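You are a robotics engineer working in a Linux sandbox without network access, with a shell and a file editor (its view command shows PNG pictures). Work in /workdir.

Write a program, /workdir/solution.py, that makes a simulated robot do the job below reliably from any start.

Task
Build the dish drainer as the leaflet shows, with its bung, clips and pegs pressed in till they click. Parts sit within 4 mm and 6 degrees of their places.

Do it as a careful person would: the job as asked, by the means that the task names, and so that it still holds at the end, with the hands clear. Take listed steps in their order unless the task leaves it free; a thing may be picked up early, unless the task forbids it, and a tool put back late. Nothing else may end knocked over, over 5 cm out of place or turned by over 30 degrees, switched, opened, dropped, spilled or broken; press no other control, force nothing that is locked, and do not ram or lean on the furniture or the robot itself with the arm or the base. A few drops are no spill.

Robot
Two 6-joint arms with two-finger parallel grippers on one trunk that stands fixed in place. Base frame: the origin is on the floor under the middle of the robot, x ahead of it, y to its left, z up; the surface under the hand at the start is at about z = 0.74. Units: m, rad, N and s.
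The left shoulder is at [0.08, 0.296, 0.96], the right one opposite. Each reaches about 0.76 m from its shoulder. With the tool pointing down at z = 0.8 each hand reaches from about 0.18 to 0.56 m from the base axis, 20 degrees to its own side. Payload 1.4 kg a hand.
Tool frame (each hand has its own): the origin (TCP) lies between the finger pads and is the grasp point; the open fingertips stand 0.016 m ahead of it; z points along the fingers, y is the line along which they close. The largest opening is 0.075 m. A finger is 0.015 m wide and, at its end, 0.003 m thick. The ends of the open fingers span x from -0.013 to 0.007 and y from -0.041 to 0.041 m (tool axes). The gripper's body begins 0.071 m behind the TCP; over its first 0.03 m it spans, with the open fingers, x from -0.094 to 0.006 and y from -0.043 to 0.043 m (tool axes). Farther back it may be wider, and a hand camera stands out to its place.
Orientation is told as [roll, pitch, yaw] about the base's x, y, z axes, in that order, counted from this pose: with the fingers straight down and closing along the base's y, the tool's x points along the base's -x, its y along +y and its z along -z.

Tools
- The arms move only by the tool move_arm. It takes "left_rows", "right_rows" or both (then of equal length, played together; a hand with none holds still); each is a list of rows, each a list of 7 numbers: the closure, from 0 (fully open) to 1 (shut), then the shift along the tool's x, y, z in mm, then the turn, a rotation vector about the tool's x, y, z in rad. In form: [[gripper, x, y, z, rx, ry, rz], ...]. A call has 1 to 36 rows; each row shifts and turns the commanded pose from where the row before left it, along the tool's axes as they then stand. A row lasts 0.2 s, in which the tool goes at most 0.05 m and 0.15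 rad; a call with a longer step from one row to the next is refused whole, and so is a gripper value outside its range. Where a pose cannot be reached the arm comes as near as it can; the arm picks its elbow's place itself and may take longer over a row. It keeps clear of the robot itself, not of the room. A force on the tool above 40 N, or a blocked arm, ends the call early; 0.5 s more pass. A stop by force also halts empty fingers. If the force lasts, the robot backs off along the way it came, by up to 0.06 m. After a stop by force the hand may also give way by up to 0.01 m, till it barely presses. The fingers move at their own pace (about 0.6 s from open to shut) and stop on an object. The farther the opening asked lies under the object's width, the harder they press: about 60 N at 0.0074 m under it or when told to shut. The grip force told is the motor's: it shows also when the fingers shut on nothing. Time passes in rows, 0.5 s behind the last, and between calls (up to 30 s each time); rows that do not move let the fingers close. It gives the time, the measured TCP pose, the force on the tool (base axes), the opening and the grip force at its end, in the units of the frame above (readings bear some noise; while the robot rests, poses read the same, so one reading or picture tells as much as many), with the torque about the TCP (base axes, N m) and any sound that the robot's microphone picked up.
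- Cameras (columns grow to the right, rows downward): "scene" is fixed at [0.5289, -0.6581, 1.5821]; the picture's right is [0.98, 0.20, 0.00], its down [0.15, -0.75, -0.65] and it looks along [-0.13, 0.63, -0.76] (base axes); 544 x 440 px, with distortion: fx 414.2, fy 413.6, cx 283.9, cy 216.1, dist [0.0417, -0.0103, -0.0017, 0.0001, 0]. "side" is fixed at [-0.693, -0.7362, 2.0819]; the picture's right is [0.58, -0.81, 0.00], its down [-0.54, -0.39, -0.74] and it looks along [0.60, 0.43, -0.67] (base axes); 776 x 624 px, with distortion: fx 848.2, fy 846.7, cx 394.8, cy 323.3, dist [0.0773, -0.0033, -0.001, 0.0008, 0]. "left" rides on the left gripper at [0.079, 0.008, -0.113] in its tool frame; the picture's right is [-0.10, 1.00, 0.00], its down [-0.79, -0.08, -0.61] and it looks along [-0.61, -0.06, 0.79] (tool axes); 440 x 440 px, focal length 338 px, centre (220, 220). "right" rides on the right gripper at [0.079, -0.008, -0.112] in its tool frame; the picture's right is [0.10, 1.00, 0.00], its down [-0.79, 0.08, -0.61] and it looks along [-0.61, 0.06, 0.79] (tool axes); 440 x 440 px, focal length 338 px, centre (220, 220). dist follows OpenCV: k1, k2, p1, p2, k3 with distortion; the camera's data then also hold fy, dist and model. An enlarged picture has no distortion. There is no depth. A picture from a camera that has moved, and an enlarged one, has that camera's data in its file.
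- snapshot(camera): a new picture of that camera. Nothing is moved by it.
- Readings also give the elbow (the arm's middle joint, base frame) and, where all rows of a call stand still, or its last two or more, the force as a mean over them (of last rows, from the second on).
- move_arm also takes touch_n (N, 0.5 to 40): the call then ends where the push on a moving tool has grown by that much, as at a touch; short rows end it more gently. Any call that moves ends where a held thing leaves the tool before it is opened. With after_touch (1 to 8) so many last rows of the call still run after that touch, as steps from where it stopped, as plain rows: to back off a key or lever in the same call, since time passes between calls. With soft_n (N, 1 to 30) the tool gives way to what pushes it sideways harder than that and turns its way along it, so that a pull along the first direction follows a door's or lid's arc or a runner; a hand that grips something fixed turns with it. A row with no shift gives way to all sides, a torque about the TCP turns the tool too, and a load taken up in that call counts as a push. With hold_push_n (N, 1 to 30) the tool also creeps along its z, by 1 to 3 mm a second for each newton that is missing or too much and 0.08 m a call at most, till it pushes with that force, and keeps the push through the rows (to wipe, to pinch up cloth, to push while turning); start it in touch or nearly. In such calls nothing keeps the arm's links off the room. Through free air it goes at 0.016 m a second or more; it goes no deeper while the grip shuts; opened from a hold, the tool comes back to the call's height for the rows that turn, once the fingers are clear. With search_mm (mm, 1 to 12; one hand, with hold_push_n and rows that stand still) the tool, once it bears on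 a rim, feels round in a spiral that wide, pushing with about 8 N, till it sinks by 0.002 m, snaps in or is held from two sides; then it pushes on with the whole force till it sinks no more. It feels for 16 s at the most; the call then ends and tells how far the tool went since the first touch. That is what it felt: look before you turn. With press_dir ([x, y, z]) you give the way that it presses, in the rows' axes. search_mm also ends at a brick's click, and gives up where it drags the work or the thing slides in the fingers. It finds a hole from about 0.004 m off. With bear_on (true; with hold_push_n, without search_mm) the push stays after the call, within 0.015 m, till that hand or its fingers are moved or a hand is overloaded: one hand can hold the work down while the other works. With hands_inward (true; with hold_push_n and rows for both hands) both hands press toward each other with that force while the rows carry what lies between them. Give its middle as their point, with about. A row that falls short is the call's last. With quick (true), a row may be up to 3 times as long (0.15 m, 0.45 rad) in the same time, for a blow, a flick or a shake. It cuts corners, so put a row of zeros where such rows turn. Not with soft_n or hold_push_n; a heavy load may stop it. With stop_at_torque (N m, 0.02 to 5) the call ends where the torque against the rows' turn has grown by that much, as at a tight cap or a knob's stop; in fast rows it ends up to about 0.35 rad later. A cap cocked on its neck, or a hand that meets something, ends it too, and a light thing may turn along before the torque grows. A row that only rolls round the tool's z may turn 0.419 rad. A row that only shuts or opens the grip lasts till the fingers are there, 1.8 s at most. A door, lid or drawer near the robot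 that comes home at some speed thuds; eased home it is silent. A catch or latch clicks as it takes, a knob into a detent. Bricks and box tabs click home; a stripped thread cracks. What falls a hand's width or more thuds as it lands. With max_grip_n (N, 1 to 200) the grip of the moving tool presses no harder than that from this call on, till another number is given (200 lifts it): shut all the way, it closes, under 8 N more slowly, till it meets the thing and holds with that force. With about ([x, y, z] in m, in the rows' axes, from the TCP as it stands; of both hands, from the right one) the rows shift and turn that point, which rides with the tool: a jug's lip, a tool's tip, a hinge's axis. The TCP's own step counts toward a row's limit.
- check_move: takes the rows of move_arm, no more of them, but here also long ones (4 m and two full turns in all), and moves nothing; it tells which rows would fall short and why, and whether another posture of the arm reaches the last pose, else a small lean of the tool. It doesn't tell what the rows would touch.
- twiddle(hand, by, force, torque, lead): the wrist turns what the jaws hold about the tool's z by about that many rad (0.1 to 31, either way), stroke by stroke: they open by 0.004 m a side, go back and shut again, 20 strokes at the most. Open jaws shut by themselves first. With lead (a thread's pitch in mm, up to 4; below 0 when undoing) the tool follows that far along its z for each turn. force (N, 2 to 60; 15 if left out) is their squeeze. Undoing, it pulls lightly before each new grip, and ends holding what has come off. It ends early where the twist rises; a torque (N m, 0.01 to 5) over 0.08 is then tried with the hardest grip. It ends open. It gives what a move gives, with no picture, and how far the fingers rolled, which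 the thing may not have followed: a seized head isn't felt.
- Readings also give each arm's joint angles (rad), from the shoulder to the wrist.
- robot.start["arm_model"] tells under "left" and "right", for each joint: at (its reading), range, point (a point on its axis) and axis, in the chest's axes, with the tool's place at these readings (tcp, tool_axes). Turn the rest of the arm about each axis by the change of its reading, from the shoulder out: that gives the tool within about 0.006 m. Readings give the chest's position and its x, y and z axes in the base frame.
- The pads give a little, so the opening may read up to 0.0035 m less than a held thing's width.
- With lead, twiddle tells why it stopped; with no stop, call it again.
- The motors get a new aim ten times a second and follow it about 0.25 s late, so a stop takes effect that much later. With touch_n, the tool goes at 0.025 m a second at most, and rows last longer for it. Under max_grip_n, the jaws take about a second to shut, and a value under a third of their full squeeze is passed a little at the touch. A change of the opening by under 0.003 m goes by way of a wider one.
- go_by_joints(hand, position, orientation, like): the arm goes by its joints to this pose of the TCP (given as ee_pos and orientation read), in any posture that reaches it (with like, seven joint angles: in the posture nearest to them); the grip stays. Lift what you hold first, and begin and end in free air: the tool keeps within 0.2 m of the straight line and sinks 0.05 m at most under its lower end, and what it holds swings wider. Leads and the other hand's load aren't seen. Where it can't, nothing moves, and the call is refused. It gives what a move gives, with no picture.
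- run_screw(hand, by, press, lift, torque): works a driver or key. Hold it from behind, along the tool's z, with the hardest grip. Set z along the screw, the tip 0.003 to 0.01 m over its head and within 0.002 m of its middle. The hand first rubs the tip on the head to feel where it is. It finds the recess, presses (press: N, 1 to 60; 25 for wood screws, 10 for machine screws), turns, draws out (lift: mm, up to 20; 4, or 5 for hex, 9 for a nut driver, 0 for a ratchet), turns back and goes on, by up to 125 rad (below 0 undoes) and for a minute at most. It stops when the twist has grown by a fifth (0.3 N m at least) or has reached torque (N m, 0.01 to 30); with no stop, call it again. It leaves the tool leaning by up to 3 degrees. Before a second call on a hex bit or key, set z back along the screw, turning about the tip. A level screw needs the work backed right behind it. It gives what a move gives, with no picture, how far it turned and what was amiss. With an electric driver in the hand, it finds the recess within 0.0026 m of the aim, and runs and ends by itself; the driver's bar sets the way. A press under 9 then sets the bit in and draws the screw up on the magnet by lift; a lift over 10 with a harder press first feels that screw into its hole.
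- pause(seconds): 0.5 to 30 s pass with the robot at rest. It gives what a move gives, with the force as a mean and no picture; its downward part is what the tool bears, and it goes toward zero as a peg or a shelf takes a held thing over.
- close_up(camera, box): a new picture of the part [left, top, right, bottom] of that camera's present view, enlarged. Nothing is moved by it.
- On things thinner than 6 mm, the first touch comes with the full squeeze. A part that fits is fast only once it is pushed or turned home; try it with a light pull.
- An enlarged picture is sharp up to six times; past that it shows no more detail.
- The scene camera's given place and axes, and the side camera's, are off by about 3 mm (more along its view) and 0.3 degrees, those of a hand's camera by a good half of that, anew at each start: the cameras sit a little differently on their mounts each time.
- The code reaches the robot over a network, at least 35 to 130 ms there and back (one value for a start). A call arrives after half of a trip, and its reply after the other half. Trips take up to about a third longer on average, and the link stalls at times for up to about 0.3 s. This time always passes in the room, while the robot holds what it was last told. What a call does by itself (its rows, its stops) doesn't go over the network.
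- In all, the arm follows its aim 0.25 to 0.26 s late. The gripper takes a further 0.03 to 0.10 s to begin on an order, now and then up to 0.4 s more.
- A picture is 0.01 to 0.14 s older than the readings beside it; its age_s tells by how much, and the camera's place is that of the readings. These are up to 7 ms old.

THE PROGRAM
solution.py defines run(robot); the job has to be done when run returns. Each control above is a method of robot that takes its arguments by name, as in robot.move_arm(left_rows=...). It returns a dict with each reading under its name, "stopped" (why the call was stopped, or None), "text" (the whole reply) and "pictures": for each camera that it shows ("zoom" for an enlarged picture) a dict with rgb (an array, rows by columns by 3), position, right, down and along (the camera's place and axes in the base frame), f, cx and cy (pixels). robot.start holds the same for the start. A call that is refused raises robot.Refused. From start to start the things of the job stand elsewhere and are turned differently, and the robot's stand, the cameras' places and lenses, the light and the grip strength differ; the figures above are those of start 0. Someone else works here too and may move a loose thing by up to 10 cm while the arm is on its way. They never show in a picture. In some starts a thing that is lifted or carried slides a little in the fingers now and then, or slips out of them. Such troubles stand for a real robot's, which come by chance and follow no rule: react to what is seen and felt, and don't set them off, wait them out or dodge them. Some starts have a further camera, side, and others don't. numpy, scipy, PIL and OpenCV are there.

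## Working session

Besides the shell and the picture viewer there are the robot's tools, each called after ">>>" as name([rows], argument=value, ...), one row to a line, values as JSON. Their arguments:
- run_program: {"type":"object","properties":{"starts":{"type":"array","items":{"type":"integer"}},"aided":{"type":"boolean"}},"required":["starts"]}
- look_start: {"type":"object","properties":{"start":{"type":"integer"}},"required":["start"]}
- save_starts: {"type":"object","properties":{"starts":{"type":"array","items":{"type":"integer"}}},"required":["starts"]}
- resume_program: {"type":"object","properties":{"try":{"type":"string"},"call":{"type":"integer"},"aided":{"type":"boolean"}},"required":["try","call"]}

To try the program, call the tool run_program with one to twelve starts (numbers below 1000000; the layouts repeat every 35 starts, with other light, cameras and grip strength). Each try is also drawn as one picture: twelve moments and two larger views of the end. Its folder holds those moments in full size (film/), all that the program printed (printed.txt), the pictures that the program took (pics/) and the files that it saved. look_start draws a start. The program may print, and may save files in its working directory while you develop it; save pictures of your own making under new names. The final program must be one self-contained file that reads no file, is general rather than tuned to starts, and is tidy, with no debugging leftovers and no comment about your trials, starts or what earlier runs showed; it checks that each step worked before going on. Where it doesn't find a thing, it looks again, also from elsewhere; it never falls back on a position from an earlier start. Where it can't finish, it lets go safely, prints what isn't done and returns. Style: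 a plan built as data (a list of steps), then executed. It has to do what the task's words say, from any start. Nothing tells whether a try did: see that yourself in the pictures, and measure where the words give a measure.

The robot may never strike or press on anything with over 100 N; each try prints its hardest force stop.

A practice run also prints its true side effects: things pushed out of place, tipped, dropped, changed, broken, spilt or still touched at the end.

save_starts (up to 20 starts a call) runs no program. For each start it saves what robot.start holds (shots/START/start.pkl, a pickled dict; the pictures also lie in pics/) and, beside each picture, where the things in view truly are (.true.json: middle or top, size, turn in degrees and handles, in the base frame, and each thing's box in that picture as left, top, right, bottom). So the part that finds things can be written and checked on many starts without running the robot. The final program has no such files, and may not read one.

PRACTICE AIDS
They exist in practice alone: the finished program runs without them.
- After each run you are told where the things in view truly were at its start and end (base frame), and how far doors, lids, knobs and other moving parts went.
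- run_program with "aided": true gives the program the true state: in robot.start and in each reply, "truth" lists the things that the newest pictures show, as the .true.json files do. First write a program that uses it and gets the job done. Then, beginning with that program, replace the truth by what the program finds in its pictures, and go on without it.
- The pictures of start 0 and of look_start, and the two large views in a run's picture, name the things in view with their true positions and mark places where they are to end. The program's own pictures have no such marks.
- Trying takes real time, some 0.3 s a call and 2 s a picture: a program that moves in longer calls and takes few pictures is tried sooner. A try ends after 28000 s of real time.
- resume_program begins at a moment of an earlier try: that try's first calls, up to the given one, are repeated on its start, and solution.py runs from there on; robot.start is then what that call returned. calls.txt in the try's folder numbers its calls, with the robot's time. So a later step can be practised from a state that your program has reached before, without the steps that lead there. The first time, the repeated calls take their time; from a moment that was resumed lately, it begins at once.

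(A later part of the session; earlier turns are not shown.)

```bash
cd /workdir; cat src/a_math.py src/b_geom.py src/c_parts.py src/c_qkinds.py
```

```text
import itertools
import re
from dataclasses import dataclass, field, replace
from functools import cached_property

import cv2
import numpy as np
from scipy.spatial import ConvexHull
from scipy.spatial.transform import Rotation

MM = 1e-3
DEG = np.pi / 180
X, Y, Z = np.eye(3)
HANDS = ("left", "right")
FINGERS_DOWN = np.diag([-1.0, 1.0, -1.0])


# ---------------------------------------------------------------- poses

def unit(v):
    return v / np.maximum(np.linalg.norm(v, axis=-1, keepdims=True), 1e-12)


def rot(vector):
    return Rotation.from_rotvec(vector).as_matrix()


def rotvec(matrix):
    return Rotation.from_matrix(matrix).as_rotvec()


def pose(place=(0, 0, 0), turn=np.eye(3)):
    """A 4 x 4 pose, or a stack of them."""
    place, turn = np.asarray(place, float), np.asarray(turn, float)
    out = np.zeros(np.broadcast_shapes(place.shape[:-1], turn.shape[:-2]) + (4, 4))
    out[..., :3, :3], out[..., :3, 3], out[..., 3, 3] = turn, place, 1
    return out


def at_mm(x, y, z):
    return pose(np.array([x, y, z]) * MM)


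def inverse(p):
    back = np.swapaxes(p[..., :3, :3], -1, -2)
    return pose(-(back @ p[..., :3, 3:])[..., 0], back)


def apply(p, points):
    return points @ np.swapaxes(p[..., :3, :3], -1, -2) + p[..., None, :3, 3]


def shifted(p, step):
    return pose(p[..., :3, 3] + step, p[..., :3, :3])


def nudged(p, twist):
    """The pose after a small shift and turn given in its own axes."""
    return p @ pose(twist[:3], rot(twist[3:]))


def difference(a, b):
    """The twist in a's axes that takes a to b."""
    d = inverse(a) @ b
    return np.r_[d[:3, 3], rotvec(d[:3, :3])]


def blend(a, b, share):
    return nudged(a, difference(a, b) * share)


def carry_twist(p):
    """Maps a twist in the axes of pose p to one in the axes of p's parent."""
    out = np.zeros((6, 6))
    out[:3, :3] = out[3:, 3:] = p[:3, :3]
    out[:3, 3:] = np.cross(p[:3, 3], p[:3, :3].T).T
    return out


def spread(shift_mm, turn_deg):
    """A twist covariance from standard deviations."""
    return np.diag(np.r_[np.ones(3) * shift_mm * MM, np.ones(3) * turn_deg * DEG] ** 2)


def level(x, y, z=0.0, yaw=0.0):
    return pose((x, y, z), rot(Z * yaw))


def distance(a, b):
    return np.linalg.norm(a[..., :3, 3] - b[..., :3, 3], axis=-1)


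def angle(a, b):
    return np.arccos(np.clip(((a[..., :3, :3] * b[..., :3, :3]).sum((-1, -2)) - 1) / 2, -1, 1))


def heading(p):
    return np.arctan2(p[1, 0], p[0, 0])


# ---------------------------------------------------------------- arm kinematics

class Kinematics:
    """Six joints: a swivel, three parallel pitch joints, a wrist swing and a roll."""

    JOINTS = [0, 1, 3, 4, 5, 6]

    def __init__(self, model, chest):
        self.zero = np.array(model["at"])[self.JOINTS]
        self.limits = np.array(model["range"])[self.JOINTS]
        self.points = apply(chest, np.array(model["point"])[self.JOINTS])
        self.axes = unit(np.array(model["axis"])[self.JOINTS] @ chest[:3, :3].T)
        self.tool = chest @ pose(model["tcp"], rot(rotvec(np.array(model["tool_axes"]).T)))
        self.base = self.points[0]
        self.signs = np.sign([self.axes[0] @ Z, self.axes[4] @ np.cross(self.tool[:3, 2], self.axes[1]),
                              self.axes[5] @ self.tool[:3, 2]])
        self.wrist = self.points[5] + self.axes[5] * ((self.points[4] - self.points[5]) @ self.axes[5])
        self.wrist_in_tool = apply(inverse(self.tool), self.wrist[None])[0]
        radial = np.cross(self.axes[1], Z)
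        self.flat = [(p - self.base) @ (radial + 1j * Z) for p in (*self.points[1:4], self.wrist)]
        self.angles0 = self._angles(self.tool)[0]

    def _angles(self, tool):
        """Swivel, summed pitch, swing and roll of tool poses, and the wrist in the arm's plane."""
        wrist = tool[..., :3, :3] @ self.wrist_in_tool + tool[..., :3, 3] - self.base
        radial = unit(wrist * [1, 1, 0])
        across = np.cross(Z, radial)
        along, tool_x, tool_y = tool[..., :3, 2], tool[..., :3, 0], tool[..., :3, 1]
        swing_axis = unit(np.cross(along, across))

        def dot(a, b):
            return (a * b).sum(-1)

        angles = np.stack([np.arctan2(radial[..., 1], radial[..., 0]),
                           np.arctan2(-swing_axis[..., 2], dot(swing_axis, radial)),
                           np.arcsin(np.clip(dot(along, across), -1, 1)),
                           np.arctan2(dot(swing_axis, tool_y), -dot(swing_axis, tool_x))], -1)
        return angles, dot(wrist, radial) + 1j * wrist[..., 2]

    def solve(self, tool):
        """Joint angles for tool poses; the elbow comes out straight where a pose is too far away."""
        angles, wrist = self._angles(tool)
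        swivel, pitch, swing, roll = np.moveaxis(angles - self.angles0, -1, 0)
        shoulder, elbow, knuckle, wrist0 = self.flat
        reach = wrist - (wrist0 - knuckle) * np.exp(-1j * pitch) - shoulder
        upper, fore = elbow - shoulder, knuckle - elbow
        cosine = (abs(reach) ** 2 - abs(upper) ** 2 - abs(fore) ** 2) / (2 * abs(upper) * abs(fore))
        second = np.arccos(np.clip(cosine, -1, 1)) + np.angle(fore / upper)
        first = -np.angle(reach / (upper + fore * np.exp(-1j * second)))
        return self.zero + np.stack([self.signs[0] * swivel, first, second, pitch - first - second,
                                     self.signs[1] * swing, self.signs[2] * roll], -1)

    def room(self, q):
        """How far (rad) postures stay from the joints' limits and from a stretched elbow."""
        shoulder, elbow, knuckle, _ = self.flat
        bend = q[..., 2] - self.zero[2] - np.angle((knuckle - elbow) / (elbow - shoulder))
        return np.minimum(np.minimum(q - self.limits[:, 0], self.limits[:, 1] - q).min(-1), bend - 0.3)

    def links(self, q):
        """How each link has moved from the model's own posture."""
        q, out = np.asarray(q, float), []
        for i in range(6):
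            turn = rot((q[..., i] - self.zero[i])[..., None] * self.axes[i])
            step = pose(self.points[i] - turn @ self.points[i], turn)
            out.append(out[-1] @ step if out else step)
        return out

    def forward(self, q):
        return self.links(q)[-1] @ self.tool

    def skeleton(self, q):
        """Shoulder, elbow, last pitch joint and wrist."""
        links = self.links(q)
        spots = zip(links[1:5], (*self.points[1:4], self.wrist))
        return np.stack([link[..., :3, :3] @ p + link[..., :3, 3] for link, p in spots], -2)

    def gravity(self, q):
        """The torque (N m) that the arm's own weight puts on each joint."""
        spots, tool = self.skeleton(q), self.forward(q)
        weights = [(1, 1.2, spots[..., 0:2, :].mean(-2)), (2, 0.9, spots[..., 1:3, :].mean(-2)),
                   (3, 0.45, spots[..., 3, :]), (4, 0.95, (tool @ [-0.042, 0, -0.112, 1])[..., :3])]
        torques = []
        for i, link in enumerate(self.links(q)):
            point, axis = (link @ np.r_[self.points[i], 1])[..., :3], link[..., :3, :3] @ self.axes[i]
            lever = sum((mass * (middle - point) for last, mass, middle in weights if last >= i), 0 * point)
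            torques.append((np.cross(lever, -9.81 * Z) * axis).sum(-1))
        return np.stack(torques, -1)

    def jacobian(self, q):
        """Twist in tool axes for each joint."""
        links = self.links(q)
        back = inverse(links[-1] @ self.tool)
        columns = []
        for link, point, axis in zip(links, self.points, self.axes):
            seen = back @ link
            turned = seen[:3, :3] @ axis
            columns.append(np.r_[np.cross(apply(seen, point[None])[0], turned), turned])
        return np.array(columns).T


# ---------------------------------------------------------------- shapes

COLOURS = {
    "table": (105, 128, 98), "plastic": (190, 180, 168), "hole": (75, 70, 65), "brown": (112, 88, 68),
    "wood": (165, 120, 75), "black": (42, 39, 38), "steel": (125, 120, 114), "blue": (25, 75, 135),
    "robot": (38, 35, 33), "paper": (200, 192, 182),
}


class Solid:
    """A convex piece, from its corners in mm."""

    def __init__(self, corners, colour):
        self.corners = np.array(corners, float) * MM
        self.material, self.colour = colour, np.array(COLOURS[colour], float)
        hull = ConvexHull(self.corners)
        self.triangles = hull.simplices
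        self.planes = hull.equations[np.unique(hull.equations.round(5) + 0.0, axis=0, return_index=True)[1]]
        self.low, self.high = self.corners.min(0), self.corners.max(0)
        normals = hull.equations[:, :3]
        self.edges = [(np.delete(hull.simplices[i], k), normals[i], normals[j])
                      for i, row in enumerate(hull.neighbors) for k, j in enumerate(row)
                      if i < j and normals[i] @ normals[j] < 0.9999]


class Shape:
    """A rigid thing made of convex pieces."""

    def __init__(self, solids, grain=3):
        self.solids, self.grain = solids, grain * MM
        self.corners = np.vstack([s.corners for s in solids])
        firsts = np.cumsum([0] + [len(s.corners) for s in solids])
        self.ends = np.array([e[0] + first for s, first in zip(solids, firsts) for e in s.edges])
        self.faces = np.array([e[1:] for s in solids for e in s.edges])
        self.sharp = (self.faces[:, 0] * self.faces[:, 1]).sum(1) < 0.8
        self.low, self.high = self.corners.min(0), self.corners.max(0)
        self.middle = (self.low + self.high) / 2
        self.frame = np.array(list(itertools.product(*zip(self.low, self.high))))

    @cached_property
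    def skin(self):
        """Points all over its faces, about a grain apart."""
        step = self.grain
        points = []
        for a, b, c in np.vstack([s.corners[s.triangles] for s in self.solids]):
            a, b, c = np.roll([a, b, c], -np.linalg.norm([b - c, c - a, a - b], axis=1).argmin(), 0)
            down, over = (np.linspace(0, 1, int(np.linalg.norm(v) / step * 1.5) + 2) for v in (b - a, c - b))
            points.append((a + down[:, None, None] * (b - a + over[:, None] * (c - b))).reshape(-1, 3))
        points = np.vstack([self.corners] + points)
        cells = np.floor((points - self.low) / step).astype(int) @ [1, 1 << 12, 1 << 24]
        return points[np.unique(cells, return_index=True)[1]]

    def distance(self, points, within):
        """How far points (in its own axes) are from it, a little underrated and capped."""
        out = np.full(len(points), within)
        near = np.flatnonzero(((points > self.low - within) & (points < self.high + within)).all(1))
        for s in self.solids if len(near) else ():
            inside = near[((points[near] > s.low - within) & (points[near] < s.high + within)).all(1)]
            gaps = (points[inside] @ s.planes[:, :3].T + s.planes[:, 3]).max(1)
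            out[inside] = np.minimum(out[inside], gaps)
        return out


def box(xs, ys, zs, colour):
    return Solid(list(itertools.product(xs, ys, zs)), colour)


def about(middle, size):
    return middle - size / 2, middle + size / 2


def turned(profile, colour, centre=(0, 0, 0), axis=Z, sides=24):
    """A convex body of revolution from (place along the axis, diameter) pairs."""
    u = unit(np.cross(axis, X if abs(axis[0]) < 0.9 else Y))
    angles = np.arange(sides)[:, None] * 2 * np.pi / sides
    ring = np.cos(angles) * u + np.sin(angles) * np.cross(axis, u)
    return Solid(np.vstack([centre + axis * h + (ring * d / 2 if d else 0) for h, d in profile]), colour)


def bar(a, b, radius, colour):
    """A blunt rod round the stretch from a to b."""
    length = np.linalg.norm(b - a)
    profile = [(-radius, radius), (-radius / 2, 2 * radius), (length + radius / 2, 2 * radius), (length + radius, radius)]
    return turned(profile, colour, a, unit(b - a), sides=8)


def walls(middle, inner, thick, zs, colour):
    """Four walls round a rectangular opening."""
    (x0, x1), (y0, y1) = about(middle[0], inner[0]), about(middle[1], inner[1])
    return [box((x0 - thick, x1 + thick), ys, zs, colour) for ys in ((y0 - thick, y0), (y1, y1 + thick))] + \
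           [box(xs, (y0, y1), zs, colour) for xs in ((x0 - thick, x0), (x1, x1 + thick))]


def socket(x, y, zs, outer, inner, colour):
    return [turned([(zs[0], outer), (zs[1], outer)], colour, (x, y, 0)),
            turned([(zs[0], 0), (zs[1] + 0.02, inner)], "hole", (x, y, 0))]


# ---------------------------------------------------------------- the kit, in mm
# Each part has its origin at the middle of its foot and lies as in the finished drainer:
# x from the low end of the sides to the high end, y from the pegs to the pot.

FLOOR = 5
SLOT_Y, SLOT_TOP = 105, 26
SOCKET_Y, SOCKET_XS, SOCKET_TOP = -147.1, (75, 25, -25, -75), 17.7
DRAIN_X, DRAIN_TOP = -45, 10.8
POCKET_Y, POCKET_TOP = 145.1, 19.2
LOW_NOTCHES, LOW_BED, LOW_TOP = (1, -25, -51, -77), 36.6, 49.4
HIGH_NOTCHES, HIGH_BED, HIGH_TOP = (78.2, 54.2, 30.2), 107, 120
CLIP_LEG, PEG_SHANK = 9.5, 11
BOARD, CRADLE_ROD_Z = 8, 21
HOLDER_SLOTS, HOLDER_PEGS, HOLDER_PEG_Y, HOLDER_DIVIDER = (65, 0), (82.5, 27.5, -27.5, -82.5), -70, (-160, -60)


def comb(ends, notches, bed, top):
    """The teeth of a side, their corners chamfered."""
    marks = [ends[0], *(x for notch in sorted(notches) for x in about(notch, 11)), ends[1]]
    return [Solid([(x, y, z) for y in (-3.8, 3.8) for x, z in
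                   ((a, bed), (b, bed), (a, top - 1.6), (b, top - 1.6),
                    (a + 1.6 * (a != ends[0]), top), (b - 1.6 * (b != ends[1]), top))], "brown")
            for a, b in zip(marks[::2], marks[1::2])]


def clip(length, leg_x):
    return [box(about(0, length), (-7.3, 7.3), (CLIP_LEG, 17.2), "black")] + \
           [box(about(x, 8.7), (side * 4.4, side * 7.3), (0, CLIP_LEG), "black") for x in (-leg_x, leg_x) for side in (-1, 1)]


def handle():
    path = [(29, 17.2, 0)] + [(17 + 12 * np.cos(a), 31.4 + 12 * np.sin(a), a) for a in np.linspace(0, np.pi / 2, 4)]
    path += [(-x, z, np.pi - a) for x, z, a in path[::-1]]
    angles = np.arange(12)[:, None] * np.pi / 6
    rings = [(x, 0, z) + 4.9 * (np.cos(angles) * (np.cos(a), 0, np.sin(a)) + np.sin(angles) * Y) for x, z, a in path]
    return [Solid(np.vstack(pair), "black") for pair in zip(rings, rings[1:])]


TRAY = Shape([box((-105, 105), (-176.1, 176.1), (2.6, FLOOR), "plastic"),
              *walls((0, 0), (204, 346.2), 3, (FLOOR, 13.5), "plastic"),
              *(w for y in (SLOT_Y, -SLOT_Y) for w in walls((0, y), (181.2, 9.1), 4.6, (FLOOR, SLOT_TOP), "plastic")),
              *(s for x in SOCKET_XS for s in socket(x, SOCKET_Y, (FLOOR, SOCKET_TOP), 19.5, 8.6, "plastic")),
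              *socket(DRAIN_X, 0, (FLOOR, DRAIN_TOP), 29.7, 16.3, "plastic"),
              *walls((0, POCKET_Y), (97.5, 47.6), 2.8, (FLOOR, POCKET_TOP), "plastic")], 4)
HOLDER = Shape([box((-199, 102), (-100, 90), (0, BOARD), "wood"),
                *(w for y in HOLDER_SLOTS for w in walls((0, y), (182, 9.5), 4.7, (BOARD, 22.6), "wood")),
                *(turned([(BOARD, 21.6), (21, 21.6)], "wood", (x, HOLDER_PEG_Y, 0)) for x in HOLDER_PEGS),
                *walls(HOLDER_DIVIDER, (4.5, 41), 3.5, (BOARD, 23), "wood")], 5)
CRADLE = Shape([box((-147.3, 147.3), (-80, 80), (0, BOARD), "wood"),
                *(box((-145, 145), about(y, 10), (BOARD, 16.5), "wood") for y in (-70, 70)),
                *(box(np.clip(about(x, 26), -145, 145), about(y, 10), (16.5, 23.5), "wood")
                  for x in range(-140, 141, 40) for y in (-70, 70))], 5)
SIDE = Shape([box((-90, 90), (-3.8, 3.8), (0, LOW_BED), "brown"), box((18.2, 90), (-3.8, 3.8), (LOW_BED, HIGH_BED), "brown"),
              *comb((-90, 18.2), LOW_NOTCHES, LOW_BED, LOW_TOP), *comb((18.2, 90), HIGH_NOTCHES, HIGH_BED, HIGH_TOP)])
ROD = Shape([turned([(-110.5, 10), (110.5, 10)], "steel", axis=Y),
             *(turned([(end * 110.5, 13), (end * 115.5, 13)], "black", axis=Y) for end in (-1, 1))])
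LONG_CLIP = Shape(clip(104, 26))
HANDLE_CLIP = Shape(clip(72, 12) + handle())
BUNG = Shape([turned([(0, 16), (6.2, 16)], "blue"), turned([(6.2, 26), (9, 26)], "blue"),
              turned([(9, 12), (23, 12), (24, 10)], "blue")])
PEG = Shape([turned([(0, 7.6), (PEG_SHANK, 7.6)], "brown"), turned([(PEG_SHANK, 15.9), (14.5, 15.9)], "brown"),
             turned([(14.5, 11.6), (98.4, 11.6), (103, 7)], "brown")])
POT = Shape([box((-48, 48), (-23, 23), (0, 3), "plastic"), *walls((0, 0), (90.2, 40.2), 2.9, (3, 84.5), "plastic"),
             *(box((a * 2.2, a * 5.9), (b * 16.3, b * 20.1), (3, 80.7), "plastic") for a in (-1, 1) for b in (-1, 1))])
DIVIDER = Shape([box((-1.5, 1.5), (-19.5, 19.5), (0, 100), "black")])


# ---------------------------------------------------------------- the gripper, in tool axes

def finger(side):
    """A finger, its pad lying in the plane y = 0."""
    tip, knee, root, top = ([(x, side * y, z) for x in xs for y in ys] for z, xs, ys in (
        (16, (-6.5, 6.2), (0, 2.7)), (-7.5, (-27, 6.2), (0.4, 6.3)),
        (-50.5, (-68, 6.6), (4.4, 23.6)), (-58, (-74, 6.6), (4.4, 24))))
    return Shape([Solid(tip + knee, "robot"), Solid(knee + root, "robot"), Solid(root + top, "robot"),
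                  box((-97, -60), (side * 4, side * 24), (-67, -50), "robot"),
                  box((-94, 6.6), (-side * 38, side * 24), (-68, -58), "robot")])


FINGERS = {side: finger(side) for side in (-1, 1)}
PALM = Shape([box((-94, 6), (-43, 43), (-85, -68), "robot"), box((-95, -75), (-15, 15), (-107, -84), "robot"),
              turned([(-85, 58), (-200, 58)], "robot", (-44, 0, 0), sides=12)], 8)
HAND_CAMERA = Shape([box((72, 101), (-21, 21), (-136, -107), "robot"), box((-20, 80), (-12, 12), (-135, -112), "robot")], 8)


# ---------------------------------------------------------------- the surroundings

TABLE_Z = 0.74
TABLE = Shape([box((-1500, 1500), (-1500, 1500), (-40, 0), "table")])
LEAFLET = Shape([Solid([(x + t, y, z) for x, z in ((0, 0), (153, 260)) for y in (-207, 207) for t in (0, 3)], "plastic"),
                 box((3, 190), (-205, 205), (0, 1), "plastic")], 8)
TRUNK = Shape([box((-70, 168), (-445, 445), (795, 858), "robot"), turned([(858, 70), (1600, 70)], "robot", (-45, 0, 0), sides=8)], 15)
WALL = Shape([box((0, 900), (45, 50), (700, 1400), "robot"), box((-100, 650), (-50, 50), (1140, 1260), "robot")], 20)

# ---------------------------------------------------------------- kinds of things and ways to hold them

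PAD = at_mm(0, 0, 9)


@dataclass
class Grip:
    place: np.ndarray  # the tool's pose in the part's axes
    width: float
    cost: float


def grips(spots, closing, width, tilts, both_ways=False):
    """Grips from above with the pads at (x, y, z, cost) spots, leaning about the line along which they close."""
    return [Grip(at_mm(x, y, z) @ pose(turn=np.c_[np.cross(way, -Z), way, -Z] @ rot(-Y * tilt * DEG)) @ inverse(PAD),
                 width * MM, cost)
            for x, y, z, cost in spots for tilt in tilts for way in (closing, -closing)[:1 + both_ways]]


def turns(axis, step):
    return pose(turn=rot(np.arange(0, 360, step)[:, None] * DEG * axis))


@dataclass(eq=False)
class Kind:
    name: str
    shape: Shape
    colour: str
    count: int = 1
    twins: np.ndarray = field(default_factory=lambda: turns(Z, 360))  # the turns that leave it looking the same
    grips: list = field(default_factory=list)
    axis: np.ndarray = None  # if it is round
    sunk: float = 0.0  # how deep it sits in its seat
    slant: tuple = (0, 0)  # tilts (degrees) that dip its foot into the seat along x and y; below 0 if it straddles

    @property
    def standing(self):
        """The height of its origin when it stands on the table."""
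        return max(0.0, -self.shape.low[2])

    @property
    def straddles(self):
        return min(self.slant) < 0

    def slants(self):
        """The ways in which it can be drawn into its seat, each with the shift and tilt to start from."""
        along, across = self.slant
        ways = [unit(np.array([x, y, 0])) for x in ((-1, 1) if along else (0,)) for y in (-1, 1)]
        return [(way, np.r_[-1.7 * MM * way, np.sign(way[[1, 0]]) * [-across * DEG, along * DEG], 0]) for way in ways]

    @property
    def stands(self):
        return self.name not in ("side", "divider", "peg")


TILTS = (-25, -12, 0, 10, 20, 30, 40, 50, 60)
KINDS = {kind.name: kind for kind in (
    Kind("tray", TRAY, "plastic"),
    Kind("leaflet", LEAFLET, "plastic"),
    Kind("holder", HOLDER, "wood"),
    Kind("cradle", CRADLE, "wood", 1, turns(Z, 180)),
    Kind("side", SIDE, "brown", 2, sunk=21 * MM, slant=(1.2, 8), grips=grips(
        [(30, 0, 94, 0), (42, 0, 100, 0.2), (30, 0, 75, 0.2), (0, 0, 33, 0.6), (-35, 0, 33, 3), (72, 0, 97, 2.5)],
        Y, 8, TILTS, True)),
    Kind("peg", PEG, "brown", 4, turns(Z, 15), grips([(0, 0, 80, 0), (0, 0, 60, 0.1)], Y, 12, TILTS), Z, 11 * MM, (8, 8)),
    Kind("divider", DIVIDER, "black", 1, turns(Z, 180), sunk=81 * MM, slant=(10, 5), grips=grips(
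        [(0, y, z, abs(y) / 60 + (z < 90) / 3) for y in (0, -11, 11) for z in (93, 68, 45)], X, 3, (-45, -35, *TILTS, 70))),
    Kind("pot", POT, "plastic", 1, turns(Z, 180), sunk=14 * MM, slant=(2, 4), grips=[
        *grips([(0, 0, 70, 0), (25, 0, 70, 0.5), (-25, 0, 70, 0.5)], Y, 46, TILTS),
        *grips([(x, 21.5, 73, 1) for x in (-26, 26)], Y, 2.9, TILTS[:-3], True),
        *grips([(46.5, 0, 73, 1.2)], X, 2.9, TILTS[:-3], True)]),
    Kind("bung", BUNG, "blue", 1, turns(Z, 15), grips([(0, 0, 18, 0), (0, 0, 20.5, 0.2)], Y, 12, TILTS), Z, 6 * MM, (6, 6)),
    Kind("handle clip", HANDLE_CLIP, "black", 2, turns(Z, 180), sunk=9 * MM, slant=(0, -12), grips=grips(
        [(0, 0, 18, 0), (0, 0, 20, 0.3), (12, 0, 19, 0.5), (-12, 0, 19, 0.5)], Y, 14.6, TILTS) + grips([(0, 0, 44, 1.5)], Y, 9.8, TILTS)),
    Kind("long clip", LONG_CLIP, "black", 2, turns(Z, 180), sunk=9 * MM, slant=(0, -12), grips=grips(
        [(0, 0, 17, 0), (0, 0, 19, 0.3), (20, 0, 18, 0.6), (-20, 0, 18, 0.6)], Y, 14.6, TILTS)),
    Kind("rod", ROD, "steel", 7, (turns(Z, 180)[:, None] @ turns(Y, 10)).reshape(-1, 4, 4), grips(
        [(0, y, 1.5, (y / 40) ** 2) for y in (0, -20, 20, -40, 40)], X, 10, (-30, -15, 0, 15, 30, 45)), Y, 13 * MM),
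)}
```

```bash
cd /workdir; cat src/d_vision.py src/d_wfind.py src/e_belief.py
```

```text
# ---------------------------------------------------------------- seeing known shapes in a picture

class View:
    """A picture without distortion, and the pinhole camera that took it."""

    def __init__(self, image, f, centre, place):
        self.image, self.f, self.centre, self.place = image, f, np.array(centre, float), place
        self.size = np.array(image.shape[1::-1])

    @classmethod
    def of(cls, picture):
        image, f, centre = picture["rgb"].astype(np.float32), picture["f"], (picture["cx"], picture["cy"])
        if "dist" in picture:
            lens = np.array([[f, 0, centre[0] - 0.5], [0, picture.get("fy", f), centre[1] - 0.5], [0, 0, 1]])
            plain = lens.copy()
            plain[1, 1] = f
            image = cv2.undistort(image, lens, np.array(picture["dist"], float), None, plain)
        axes = rot(rotvec(np.c_[picture["right"], picture["down"], picture["along"]]))
        return cls(image, f, centre, pose(picture["position"], axes))

    def shrunk(self, times):
        if times == 1:
            return self
        width, height = self.size // times
        image = cv2.resize(self.image[:height * times, :width * times], (width, height), interpolation=cv2.INTER_AREA)
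        return View(image, self.f / times, self.centre / times, self.place)

    def project(self, points):
        """Pixels of points given in the camera's axes."""
        return points[..., :2] / np.maximum(points[..., 2:], 1e-3) * self.f + self.centre

    def rays(self, pixels):
        return np.c_[(pixels - self.centre) / self.f, np.ones(len(pixels))]

    def holds(self, pixels, margin=0):
        return ((pixels > margin) & (pixels < self.size - margin)).all(-1)

    def cast(self, scene, pixels):
        """What pixels would show of a scene of (shape, pose in the camera's axes): index, depth and normal, colour."""
        rays = self.rays(pixels)
        index, depth = np.full(len(rays), -1), np.full(len(rays), 9.0)
        normal, colour = np.zeros((len(rays), 3)), np.full((len(rays), 3), 80.0)

        def covered(corners, among):
            if corners[:, 2].min() < 0.005:
                return among[:len(among) * (corners[:, 2].max() > 0)]
            spots, mine = self.project(corners), pixels[among]
            return among[((mine >= spots.min(0) - 0.01) & (mine <= spots.max(0) + 0.01)).all(1)]

        for number, (shape, place) in enumerate(scene):
            near = covered(apply(place, shape.frame), np.arange(len(rays)))
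            for solid in shape.solids if len(near) else ():
                mine = covered(apply(place, solid.corners), near)
                if not len(mine):
                    continue
                normals = solid.planes[:, :3] @ place[:3, :3].T
                slope = rays[mine] @ normals.T
                meet = (normals @ place[:3, 3] - solid.planes[:, 3]) / np.where(slope == 0, 1e-12, slope)
                entries = np.where(slope < 0, meet, -np.inf)
                enter, leave = entries.max(1), np.where(slope >= 0, meet, np.inf).min(1)
                hit = (enter < leave) & (enter > 0) & (enter < depth[mine])
                mine = mine[hit]
                index[mine], depth[mine], colour[mine] = number, enter[hit], solid.colour
                normal[mine] = normals[entries[hit].argmax(1)]
        return index, depth, normal, colour

    def sample(self, pixels):
        spots = (pixels - 0.5).astype(np.float32)
        return cv2.remap(self.image, spots[..., 0], spots[..., 1], cv2.INTER_LINEAR, borderMode=cv2.BORDER_REPLICATE)


class Outline:
    """Points along the visible edges of a scene's first shape, and the contrast to be expected across each."""

    def __init__(self, view, scene, most=500):
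        shape, place = scene[0]
        corners = apply(place, shape.corners)
        a, b = corners[shape.ends[:, 0]], corners[shape.ends[:, 1]]
        facing = (shape.faces @ place[:3, :3].T * a[:, None]).sum(2) < 0
        drawn = np.flatnonzero(((facing[:, 0] != facing[:, 1]) | (facing.all(1) & shape.sharp))
                               & (np.minimum(a[:, 2], b[:, 2]) > 0.02))
        lengths = np.linalg.norm(view.project(a[drawn]) - view.project(b[drawn]), axis=1)
        marks = np.r_[0, np.cumsum(lengths)]
        along = np.interp(np.arange(0.5, marks[-1], max(1.5, marks[-1] / 30000)), marks, np.arange(len(marks)))
        edge, share = drawn[along.astype(int)], (along % 1)[:, None]
        points = a[edge] + share * (b - a)[edge]
        keep = np.flatnonzero(view.holds(view.project(points), 3))
        keep = keep[::max(1, len(keep) // (2 * most))]
        edge, share, points = edge[keep], share[keep], points[keep]
        pixels = view.project(points)
        across = unit(view.project(points + 1e-4 * unit(b - a)[edge]) - pixels)[:, ::-1] * [1, -1]

        probes = pixels + np.array([0, -1.2, 1.2, -4, 4])[:, None, None] * across
        index, depth, normal, colour = (v.reshape(5, len(pixels), *v.shape[1:])
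                                        for v in view.cast(scene, probes.reshape(-1, 2)))
        nearer = points[:, 2] - depth
        hidden = (nearer[0] > 0.6 * MM) | ((index[1:] != 0) & (nearer[1:] > 4 * MM)).any(0)
        off_plane = ((view.rays(probes[1]) * depth[1, :, None] - view.rays(probes[2]) * depth[2, :, None])
                     * normal[1]).sum(1)
        alike = (colour[1] == colour[2]).all(1)
        smooth = alike & ((normal[1] * normal[2]).sum(1) > 0.8) & (abs(off_plane) < 1.5 * MM)
        shade = 0.62 + 0.38 * np.clip(normal @ view.place[2, :3], -0.3, 1)
        shade *= np.where(nearer < -3 * MM, 0.88, 1)
        lit = colour * shade[..., None]
        contrast = np.linalg.norm(lit[2] - lit[1], axis=1) / (np.linalg.norm(lit[2] + lit[1], axis=1) / 2 + 40)
        shiny = (colour[1:3] == COLOURS["steel"]).all(2).any(0) & (colour[1:3].min((0, 2)) > 50)
        tint = unit(lit[2]) - unit(lit[1])
        tinted = shiny & (np.linalg.norm(tint, axis=1) > 0.08)
        contrast[shiny] = np.maximum(contrast[shiny], 0.3)
        keep = np.flatnonzero(~hidden & ~smooth & (contrast > 0.03))
        keep = keep[np.linspace(0, len(keep) - 1, min(len(keep), most)).astype(int)]

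        self.view, self.count = view, len(keep)
        self.edge, self.share, self.points = edge[keep], share[keep], points[keep]
        self.pixels, self.across = pixels[keep], across[keep]
        self.change = np.where(tinted[:, None], 2 * unit(tint), unit(lit[2] - lit[1]))[keep]
        self.doubt = np.where(shiny, 0.3, np.where(alike | (contrast < 0.2), 0.5, 0.12))[keep]
        self.weight = np.clip(contrast[keep] / 0.4, 0.25, 1) * np.where(alike[keep], 0.6, 1)
        self.own = apply(inverse(place), self.points)
        z = self.points[:, 2:]
        self.pull = np.c_[self.across, -(self.across * self.points[:, :2] / z).sum(1)] * view.f / z @ place[:3, :3]
        self.jacobian = np.c_[self.pull, np.cross(self.own, self.pull)]
        outward = (index[1] == 0) * 1.0 - (index[2] == 0)
        self.swell = (outward * np.where(shiny, 0.5 * MM, 0.2 * MM))[keep] * view.f / z[:, 0]

    def search(self, reach):
        """Look across each point for edges: their strength (0 to 1) and exact offset, for each pixel of offset."""
        offsets = np.arange(-reach - 2, reach + 3)
        line = self.pixels[:, None] + offsets[:, None] * self.across[:, None]
        beside = self.across[:, None, ::-1] * [1, -1]
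        profile = sum(self.view.sample(line + k * beside) for k in (-1.5, 0, 1.5)) / 3
        slope = (profile[:, 2:] - profile[:, :-2]) / 2
        doubt = self.doubt[:, None]
        steep = np.maximum((slope * self.change[:, None]).sum(2), 0) * (1 - doubt)
        steep += np.linalg.norm(slope, axis=2) * doubt
        before, here, after = steep[:, :-2], steep[:, 1:-1], steep[:, 2:]
        peak = (here > before) & (here >= after) & self.view.holds(line[:, 2:-2], 2)
        sharp = np.maximum(here - 1.0, 0) / (np.linalg.norm(profile[:, 2:-2], axis=2) + 50)
        self.strength = np.where(peak, sharp ** 2 / (sharp ** 2 + 0.025 ** 2) * (0.7 + 0.3 * np.tanh(sharp * 6)), 0)
        self.offset = offsets[2:-2] + np.where(peak, (after - before) / np.maximum(4 * here - 2 * (before + after), 1e-6), 0)
        self.reach = reach

    def support(self, blur):
        """For each point and pixel of offset, how well an edge nearby would agree."""
        steps = np.arange(-self.reach, self.reach + 1)
        out = np.zeros_like(self.strength)
        for k in range(-int(2.5 * blur), int(2.5 * blur) + 1):
            gap = np.roll(self.offset, k, 1) - steps
            out = np.maximum(out, np.roll(self.strength, k, 1) * np.exp(-0.5 * (gap / blur) ** 2))
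        return np.pad(out * self.weight[:, None] / self.weight.sum(), ((0, 0), (1, 1)))

    def match(self, moved, blur):
        """Each point's best edge near where it has moved: its offset, and its weight from 0 to 1."""
        agree = self.strength * np.exp(-0.5 * ((self.offset - moved[:, None]) / blur) ** 2)
        best = np.arange(self.count), agree.argmax(1)
        return self.offset[best], agree[best]


class Fit:
    """Where a scene's first shape is in a picture, starting from its expected pose and that pose's covariance."""

    REACH = 12

    def __init__(self, view, scene, covariance):
        self.shape, self.expected = scene[0]
        self.place, self.others = self.expected, scene[1:]
        self.prior = np.linalg.inv(covariance + spread(0.05, 0.03))
        self.random = np.random.default_rng(0)
        self.score, self.count, self.surprise = 0.0, 0, 0.0
        edges = self._outline(view)
        if edges is None:
            return
        blur = np.sqrt(np.percentile((edges.jacobian @ covariance * edges.jacobian).sum(1), 80))
        extent = np.ptp(edges.pixels, axis=0).max()
        times = 1
        while 2.5 * blur > self.REACH * times and extent > 50 * times and times < 8:
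            times *= 2
        reach = int(np.clip(3 * blur / times, 6, 2 * self.REACH))
        open_range = covariance + spread(0.05, 0.03)
        while times >= 1:
            small = view.shrunk(times)
            for coarse in (True, True, False)[0 if reach > 8 else 1:]:
                edges = self._outline(small, 250 if coarse else 500)
                if edges is None:
                    break
                edges.search(reach if coarse else 4)
                self._settle(edges, self._explore(edges, open_range) if coarse else np.zeros(6))
            else:
                loose = edges.jacobian.T @ edges.jacobian / edges.count / 1.5 ** 2
                open_range, reach = np.linalg.inv(self.prior + loose), 8
            times //= 2
        if edges is None:
            self.score, self.count = 0.0, 0
        off = difference(self.expected, self.place)
        self.surprise = np.sqrt(off @ self.prior @ off)

    def _outline(self, view, most=120):
        edges = Outline(view, [(self.shape, self.place)] + self.others, most)
        return edges if edges.count >= 15 else None

    def _explore(self, edges, covariance):
        """Cross-entropy search for the twist that puts most edge points on edges."""
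        off = difference(self.expected, self.place)
        mean, best = np.zeros(6), np.zeros(6)
        covariance = covariance * 1.5
        rows = np.arange(edges.count) * (2 * edges.reach + 3) + edges.reach + 1
        for blur, draws in ((2.5, 1500), (2.0, 700), (1.5, 400), (1.2, 400), (1.0, 300)):
            twists = mean + self.random.standard_normal((draws, 6)) @ np.linalg.cholesky(covariance).T
            twists[0], twists[1] = best, 0
            moved = np.clip(np.rint(twists @ edges.jacobian.T), -edges.reach - 1, edges.reach + 1).astype(int)
            score = edges.support(blur).ravel()[rows + moved].sum(1)
            score -= 0.004 * ((twists + off) @ self.prior * (twists + off)).sum(1)
            elite = twists[np.argsort(-score)[:25]]
            best, mean = elite[0], elite[:8].mean(0)
            covariance = np.cov(elite.T) + 0.08 * covariance
        return best

    def _settle(self, edges, twist):
        """Weighted least squares. Neighbouring points err together, and the whole silhouette may seem to swell or shrink."""
        off = difference(self.expected, self.place)
        model_error = 0.3 * MM * edges.view.f / np.median(edges.points[:, 2])
        worth = min(40 / edges.weight.sum(), 0.3) / (0.5 ** 2 + model_error ** 2)
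        swell = 0.0
        for blur in (2.0, 1.5, 1.2, 1.0, 1.0, 1.0):
            offset, agree = edges.match(edges.jacobian @ twist + swell * edges.swell, blur)
            weights = agree * edges.weight * worth
            absorbed = weights * edges.swell / (weights @ edges.swell ** 2 + 1)
            weighted = (edges.jacobian.T - np.outer(absorbed @ edges.jacobian, edges.swell)) * weights
            self.information = weighted @ edges.jacobian
            twist = np.linalg.solve(self.information + self.prior, weighted @ offset - self.prior @ off)
            swell = np.clip(absorbed @ (offset - edges.jacobian @ twist), -1.5, 1.5)
        self.gradient = weighted @ (offset - edges.jacobian @ twist)
        self.place = nudged(self.place, twist)
        self.score, self.count = agree @ edges.weight / edges.weight.sum(), edges.count


# ---------------------------------------------------------------- looking for things by colour and silhouette

def colour_maps(view):
    """For each material, how well each pixel suits it (0 to 1), judged against the table's colour."""
    logs = np.log(cv2.GaussianBlur(view.image, (0, 0), 0.9) + 8)

    def features(colour):
        red, green, blue = np.moveaxis(colour, -1, 0)
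        return green - (red + blue) / 2, red - blue, (red + green + blue) / 3

    def above(value, limit, width):
        return (0.5 + 0.5 * np.tanh((value - limit) / width)).astype(np.float32)

    tint, warmth, light = features(logs)
    greenish = (tint > 0.07) & (abs(warmth - 0.1) < 0.22) & (light > 3.8)
    table = np.median(logs[greenish], 0) if greenish.mean() > 0.02 else np.median(light) + np.array([0.01, 0.07, -0.08])
    tint, warmth, light = features(logs - table)
    blue = above(-warmth, 0.4, 0.12)
    green = above(tint - 0.16 * np.maximum(warmth - 0.05, 0), -0.06, 0.025) * (1 - blue)
    green *= above(light, -1.0, 0.15)
    black = above(-light, 0.15, 0.15) * above(-warmth, -0.25, 0.08) * (1 - blue) * (1 - green)
    wood = above(warmth, 0.2, 0.07) * (1 - green)
    grey = (1 - green) * (1 - blue) * above(-warmth, -0.3, 0.08)
    return {"table": green, "blue": blue, "black": black, "wood": wood, "steel": grey,
            "brown": wood * above(-light, 0.3, 0.25), "plastic": grey * above(light, -0.7, 0.2)}


def silhouette(scene, to_pixels, size, material=None):
    """The pixels that a scene of (shape, pose) covers; `to_pixels` projects points."""
    mask = np.zeros(size[::-1], np.uint8)
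    for shape, place in scene:
        for solid in (solid for solid in shape.solids if material in (None, solid.material)):
            spots = to_pixels(apply(place, solid.corners))
            hull = cv2.convexHull(np.rint(np.clip(spots - 0.5, -2e4, 2e4) * 8).astype(np.int32))
            cv2.fillConvexPoly(mask, hull, 1, shift=3)
    return mask


class Search:
    """A picture laid flat on a level plane, in which a shape's silhouette is sought."""

    def __init__(self, view, suits, middle, half, height, step):
        """`suits` runs from -1 (not its colour) through 0 (hidden) to 1."""
        self.eye, self.height, self.step = view.place[:3, 3], height, step
        self.corner, self.size = np.array(middle[:2]) - half, np.rint(2 * np.ones(2) * half / step).astype(int)
        cells = np.stack(np.meshgrid(*map(np.arange, self.size)), -1) + 0.5
        points = np.dstack([self.corner + cells * step, np.full(self.size[::-1], height)])
        spots = (view.project(apply(inverse(view.place), points)) - 0.5).astype(np.float32)
        self.flat = cv2.remap(suits, spots[..., 0], spots[..., 1], cv2.INTER_LINEAR, borderValue=0)

    def _to_cells(self, points):
        share = (self.eye[2] - self.height) / np.maximum(self.eye[2] - points[:, 2:], 0.02)
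        return (self.eye[:2] + (points[:, :2] - self.eye[:2]) * share - self.corner) / self.step

    def best(self, shape, places, reach, rim):
        """Slide each pose by up to `reach` each way; gives the best (score, pose) of each, a perfect score being 1."""
        slide, ring = int(reach / self.step) + 1, max(2, round(rim / self.step))
        found = []
        for place in places:
            spots = self._to_cells(apply(place, shape.corners))
            low = np.floor(spots.min(0)).astype(int) - ring - 1
            size = np.ceil(spots.max(0)).astype(int) + ring + 1 - low
            if size.max() > 400:
                continue
            patch = cv2.getRectSubPix(self.flat, tuple((size + 2 * slide).tolist()), tuple(low + (size - 1) / 2))
            inside = silhouette([(shape, place)], lambda points: self._to_cells(points) - low, size)
            around = cv2.dilate(inside, np.ones((2 * ring + 1,) * 2)) - inside
            pattern = (0.6 * inside / inside.sum() - 0.4 * around / around.sum()).astype(np.float32)
            _, score, _, at = cv2.minMaxLoc(cv2.matchTemplate(patch, pattern, cv2.TM_CCORR))
            found.append((score, shifted(place, np.r_[(np.array(at) - slide) * self.step, 0])))
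        return found

    def spots(self, pitch, least_area):
        """Middles of the squares that hold enough of the colour."""
        cells = max(1, round(pitch / self.step))
        area = cv2.boxFilter((self.flat > 0.2).astype(np.float32), -1, (cells * 3 // 2,) * 2, normalize=False)
        rows, columns = np.nonzero(area[cells // 2::cells, cells // 2::cells] * self.step ** 2 > least_area)
        return self.corner + (np.c_[columns, rows] * cells + cells // 2) * self.step

# ---------------------------------------------------------------- what is believed to be where

class Belief:
    """One Kalman filter over all that is known only roughly: cameras, arms and things."""

    SIZE = 260

    def __init__(self):
        self.covariance = np.zeros((self.SIZE, self.SIZE))
        self.members, self.used = [], 0

    def enrol(self, member, size):
        self.members.append(member)
        self.used += size
        return slice(self.used - size, self.used)

    def doubt(self, frame, seen_from):
        """A frame's pose in another's axes, and its covariance."""
        relative, slope = self._relate(frame, seen_from)
        return relative, slope @ self.covariance @ slope.T

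    def learn(self, frame, seen_from, measured, information, gradient=np.zeros(6)):
        """Take in a measurement of one frame's pose in another's axes."""
        relative, slope = self._relate(frame, seen_from)
        off = difference(relative, measured)
        curved = np.linalg.norm(off[3:]) * np.diag([0.2, 0.2, 0.2, 1, 1, 1]) * 0.05
        soften = np.linalg.inv(np.eye(6) + information @ curved ** 2)
        pull, information = soften @ (information @ off + gradient), soften @ information
        shared = self.covariance @ slope.T
        gain = shared @ np.linalg.inv(np.eye(6) + information @ slope @ shared)
        self.covariance -= gain @ information @ shared.T
        self.covariance = (self.covariance + self.covariance.T) / 2
        step = gain @ pull
        for member in self.members:
            member.correct(step[member.span])

    @staticmethod
    def _relate(frame, seen_from):
        relative = inverse(seen_from.place) @ frame.place
        return relative, frame.slope() - carry_twist(inverse(relative)) @ seen_from.slope()


class Frame:
    """An uncertain pose that rides on a parent frame, or on none."""

    def __init__(self, belief, parent=None, local=np.eye(4), covariance=np.zeros((6, 6))):
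        self.belief, self.span = belief, belief.enrol(self, 6)
        self.reset(parent, local, covariance)

    @property
    def place(self):
        return self.local if self.parent is None else self.parent.place @ self.local

    def slope(self):
        """How its twist depends on the filter's state."""
        out = np.zeros((6, Belief.SIZE))
        out[:, self.span] = np.eye(6)
        return out if self.parent is None else out + carry_twist(inverse(self.local)) @ self.parent.slope()

    def correct(self, step):
        self.local = nudged(self.local, step)

    def reset(self, parent, local, covariance):
        self.parent, self.local = parent, local
        self.belief.covariance[self.span] = self.belief.covariance[:, self.span] = 0
        self.loosen(covariance)

    def loosen(self, covariance):
        self.belief.covariance[self.span, self.span] += covariance

    def rename(self, turn):
        """Give it other axes."""
        self.local, slope, covariance = self.local @ turn, carry_twist(inverse(turn)), self.belief.covariance
        covariance[self.span] = slope @ covariance[self.span]
        covariance[:, self.span] = covariance[:, self.span] @ slope.T

    def hand_to(self, parent):
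        """Let it ride on another frame from now on."""
        self.local, slope = self.belief._relate(self, parent)
        self.parent, covariance = parent, self.belief.covariance
        shared = slope @ covariance
        covariance[self.span], covariance[:, self.span] = shared, shared.T
        covariance[self.span, self.span] = shared @ slope.T


class Hand:
    """Where a gripper truly is, given its motors' angles: each joint is offset, sags, and has play."""

    WANDER = np.array([0.16, 0.14, 0.14, 0.2, 0.2, 0.25]) * DEG
    OFFSET = np.array([1, 1.5, 1.5, 3, 2, 2]) * DEG
    SAG = np.array([0, 0.03, 0.05, 0.4, 0.4, 0]) * DEG
    SLACK = np.array([0, 0, 0, 0.15, 0.15, 0]) * DEG

    def __init__(self, belief, kinematics, q):
        self.belief, self.kinematics, self.span = belief, kinematics, belief.enrol(self, 24)
        self.foot = Frame(belief, None, pose(kinematics.base), spread(8, 0.6))
        self.errors = np.r_[np.zeros(12), self.SAG, self.SLACK]
        doubts = np.r_[self.WANDER, self.OFFSET, self.SAG * 0.6 + 0.04 * DEG, self.SLACK * 0.7]
        belief.covariance[self.span, self.span] = np.diag(doubts ** 2)
        self.q = q
        self.moved(q)

    def _causes(self, q):
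        torque = self.kinematics.gravity(q)
        return np.stack([np.ones_like(q), np.ones_like(q), torque, np.tanh(torque / 0.08)], -2)

    def _bend(self, causes):
        return (causes * self.errors.reshape(4, 6)).sum(-2)

    @property
    def stand(self):
        return self.foot.place @ pose(-self.kinematics.base)

    def true_joints(self, q):
        return q + self._bend(self._causes(q))

    def pose_at(self, q):
        return self.stand @ self.kinematics.forward(self.true_joints(q))

    def joints_for(self, places):
        """The motor angles that truly give these tool poses, and the room they leave."""
        true = self.kinematics.solve(inverse(self.stand) @ places)
        q = true - self._bend(self._causes(true))
        q = true - self._bend(self._causes(q))
        return q, np.minimum(self.kinematics.room(q), self.kinematics.room(true) + 0.1)

    @property
    def place(self):
        if self._place is None:
            self._place = self.stand @ self.kinematics.forward(self.q + self._bend(self.causes))
        return self._place

    def slope(self):
        out = carry_twist(inverse(self.place) @ self.foot.place) @ self.foot.slope()
        jacobian = self.kinematics.jacobian(self.q + self._bend(self.causes))
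        out[:, self.span] = np.hstack([jacobian * cause for cause in self.causes])
        return out

    def correct(self, step):
        self.errors, self._place = self.errors + step, None

    def moved(self, q, kept=1.0):
        """New motor angles; `kept` tells how much of the joints' present play outlasts the move."""
        kept *= np.exp(-abs(q - self.q).sum() / (60 * DEG))
        own, covariance = slice(self.span.start, self.span.start + 6), self.belief.covariance
        self.errors[:6] *= kept
        covariance[own] *= kept
        covariance[:, own] *= kept
        covariance[own, own] += np.diag((1 - kept ** 2) * self.WANDER ** 2)
        self.q, self.causes, self._place = q, self._causes(q), None
```

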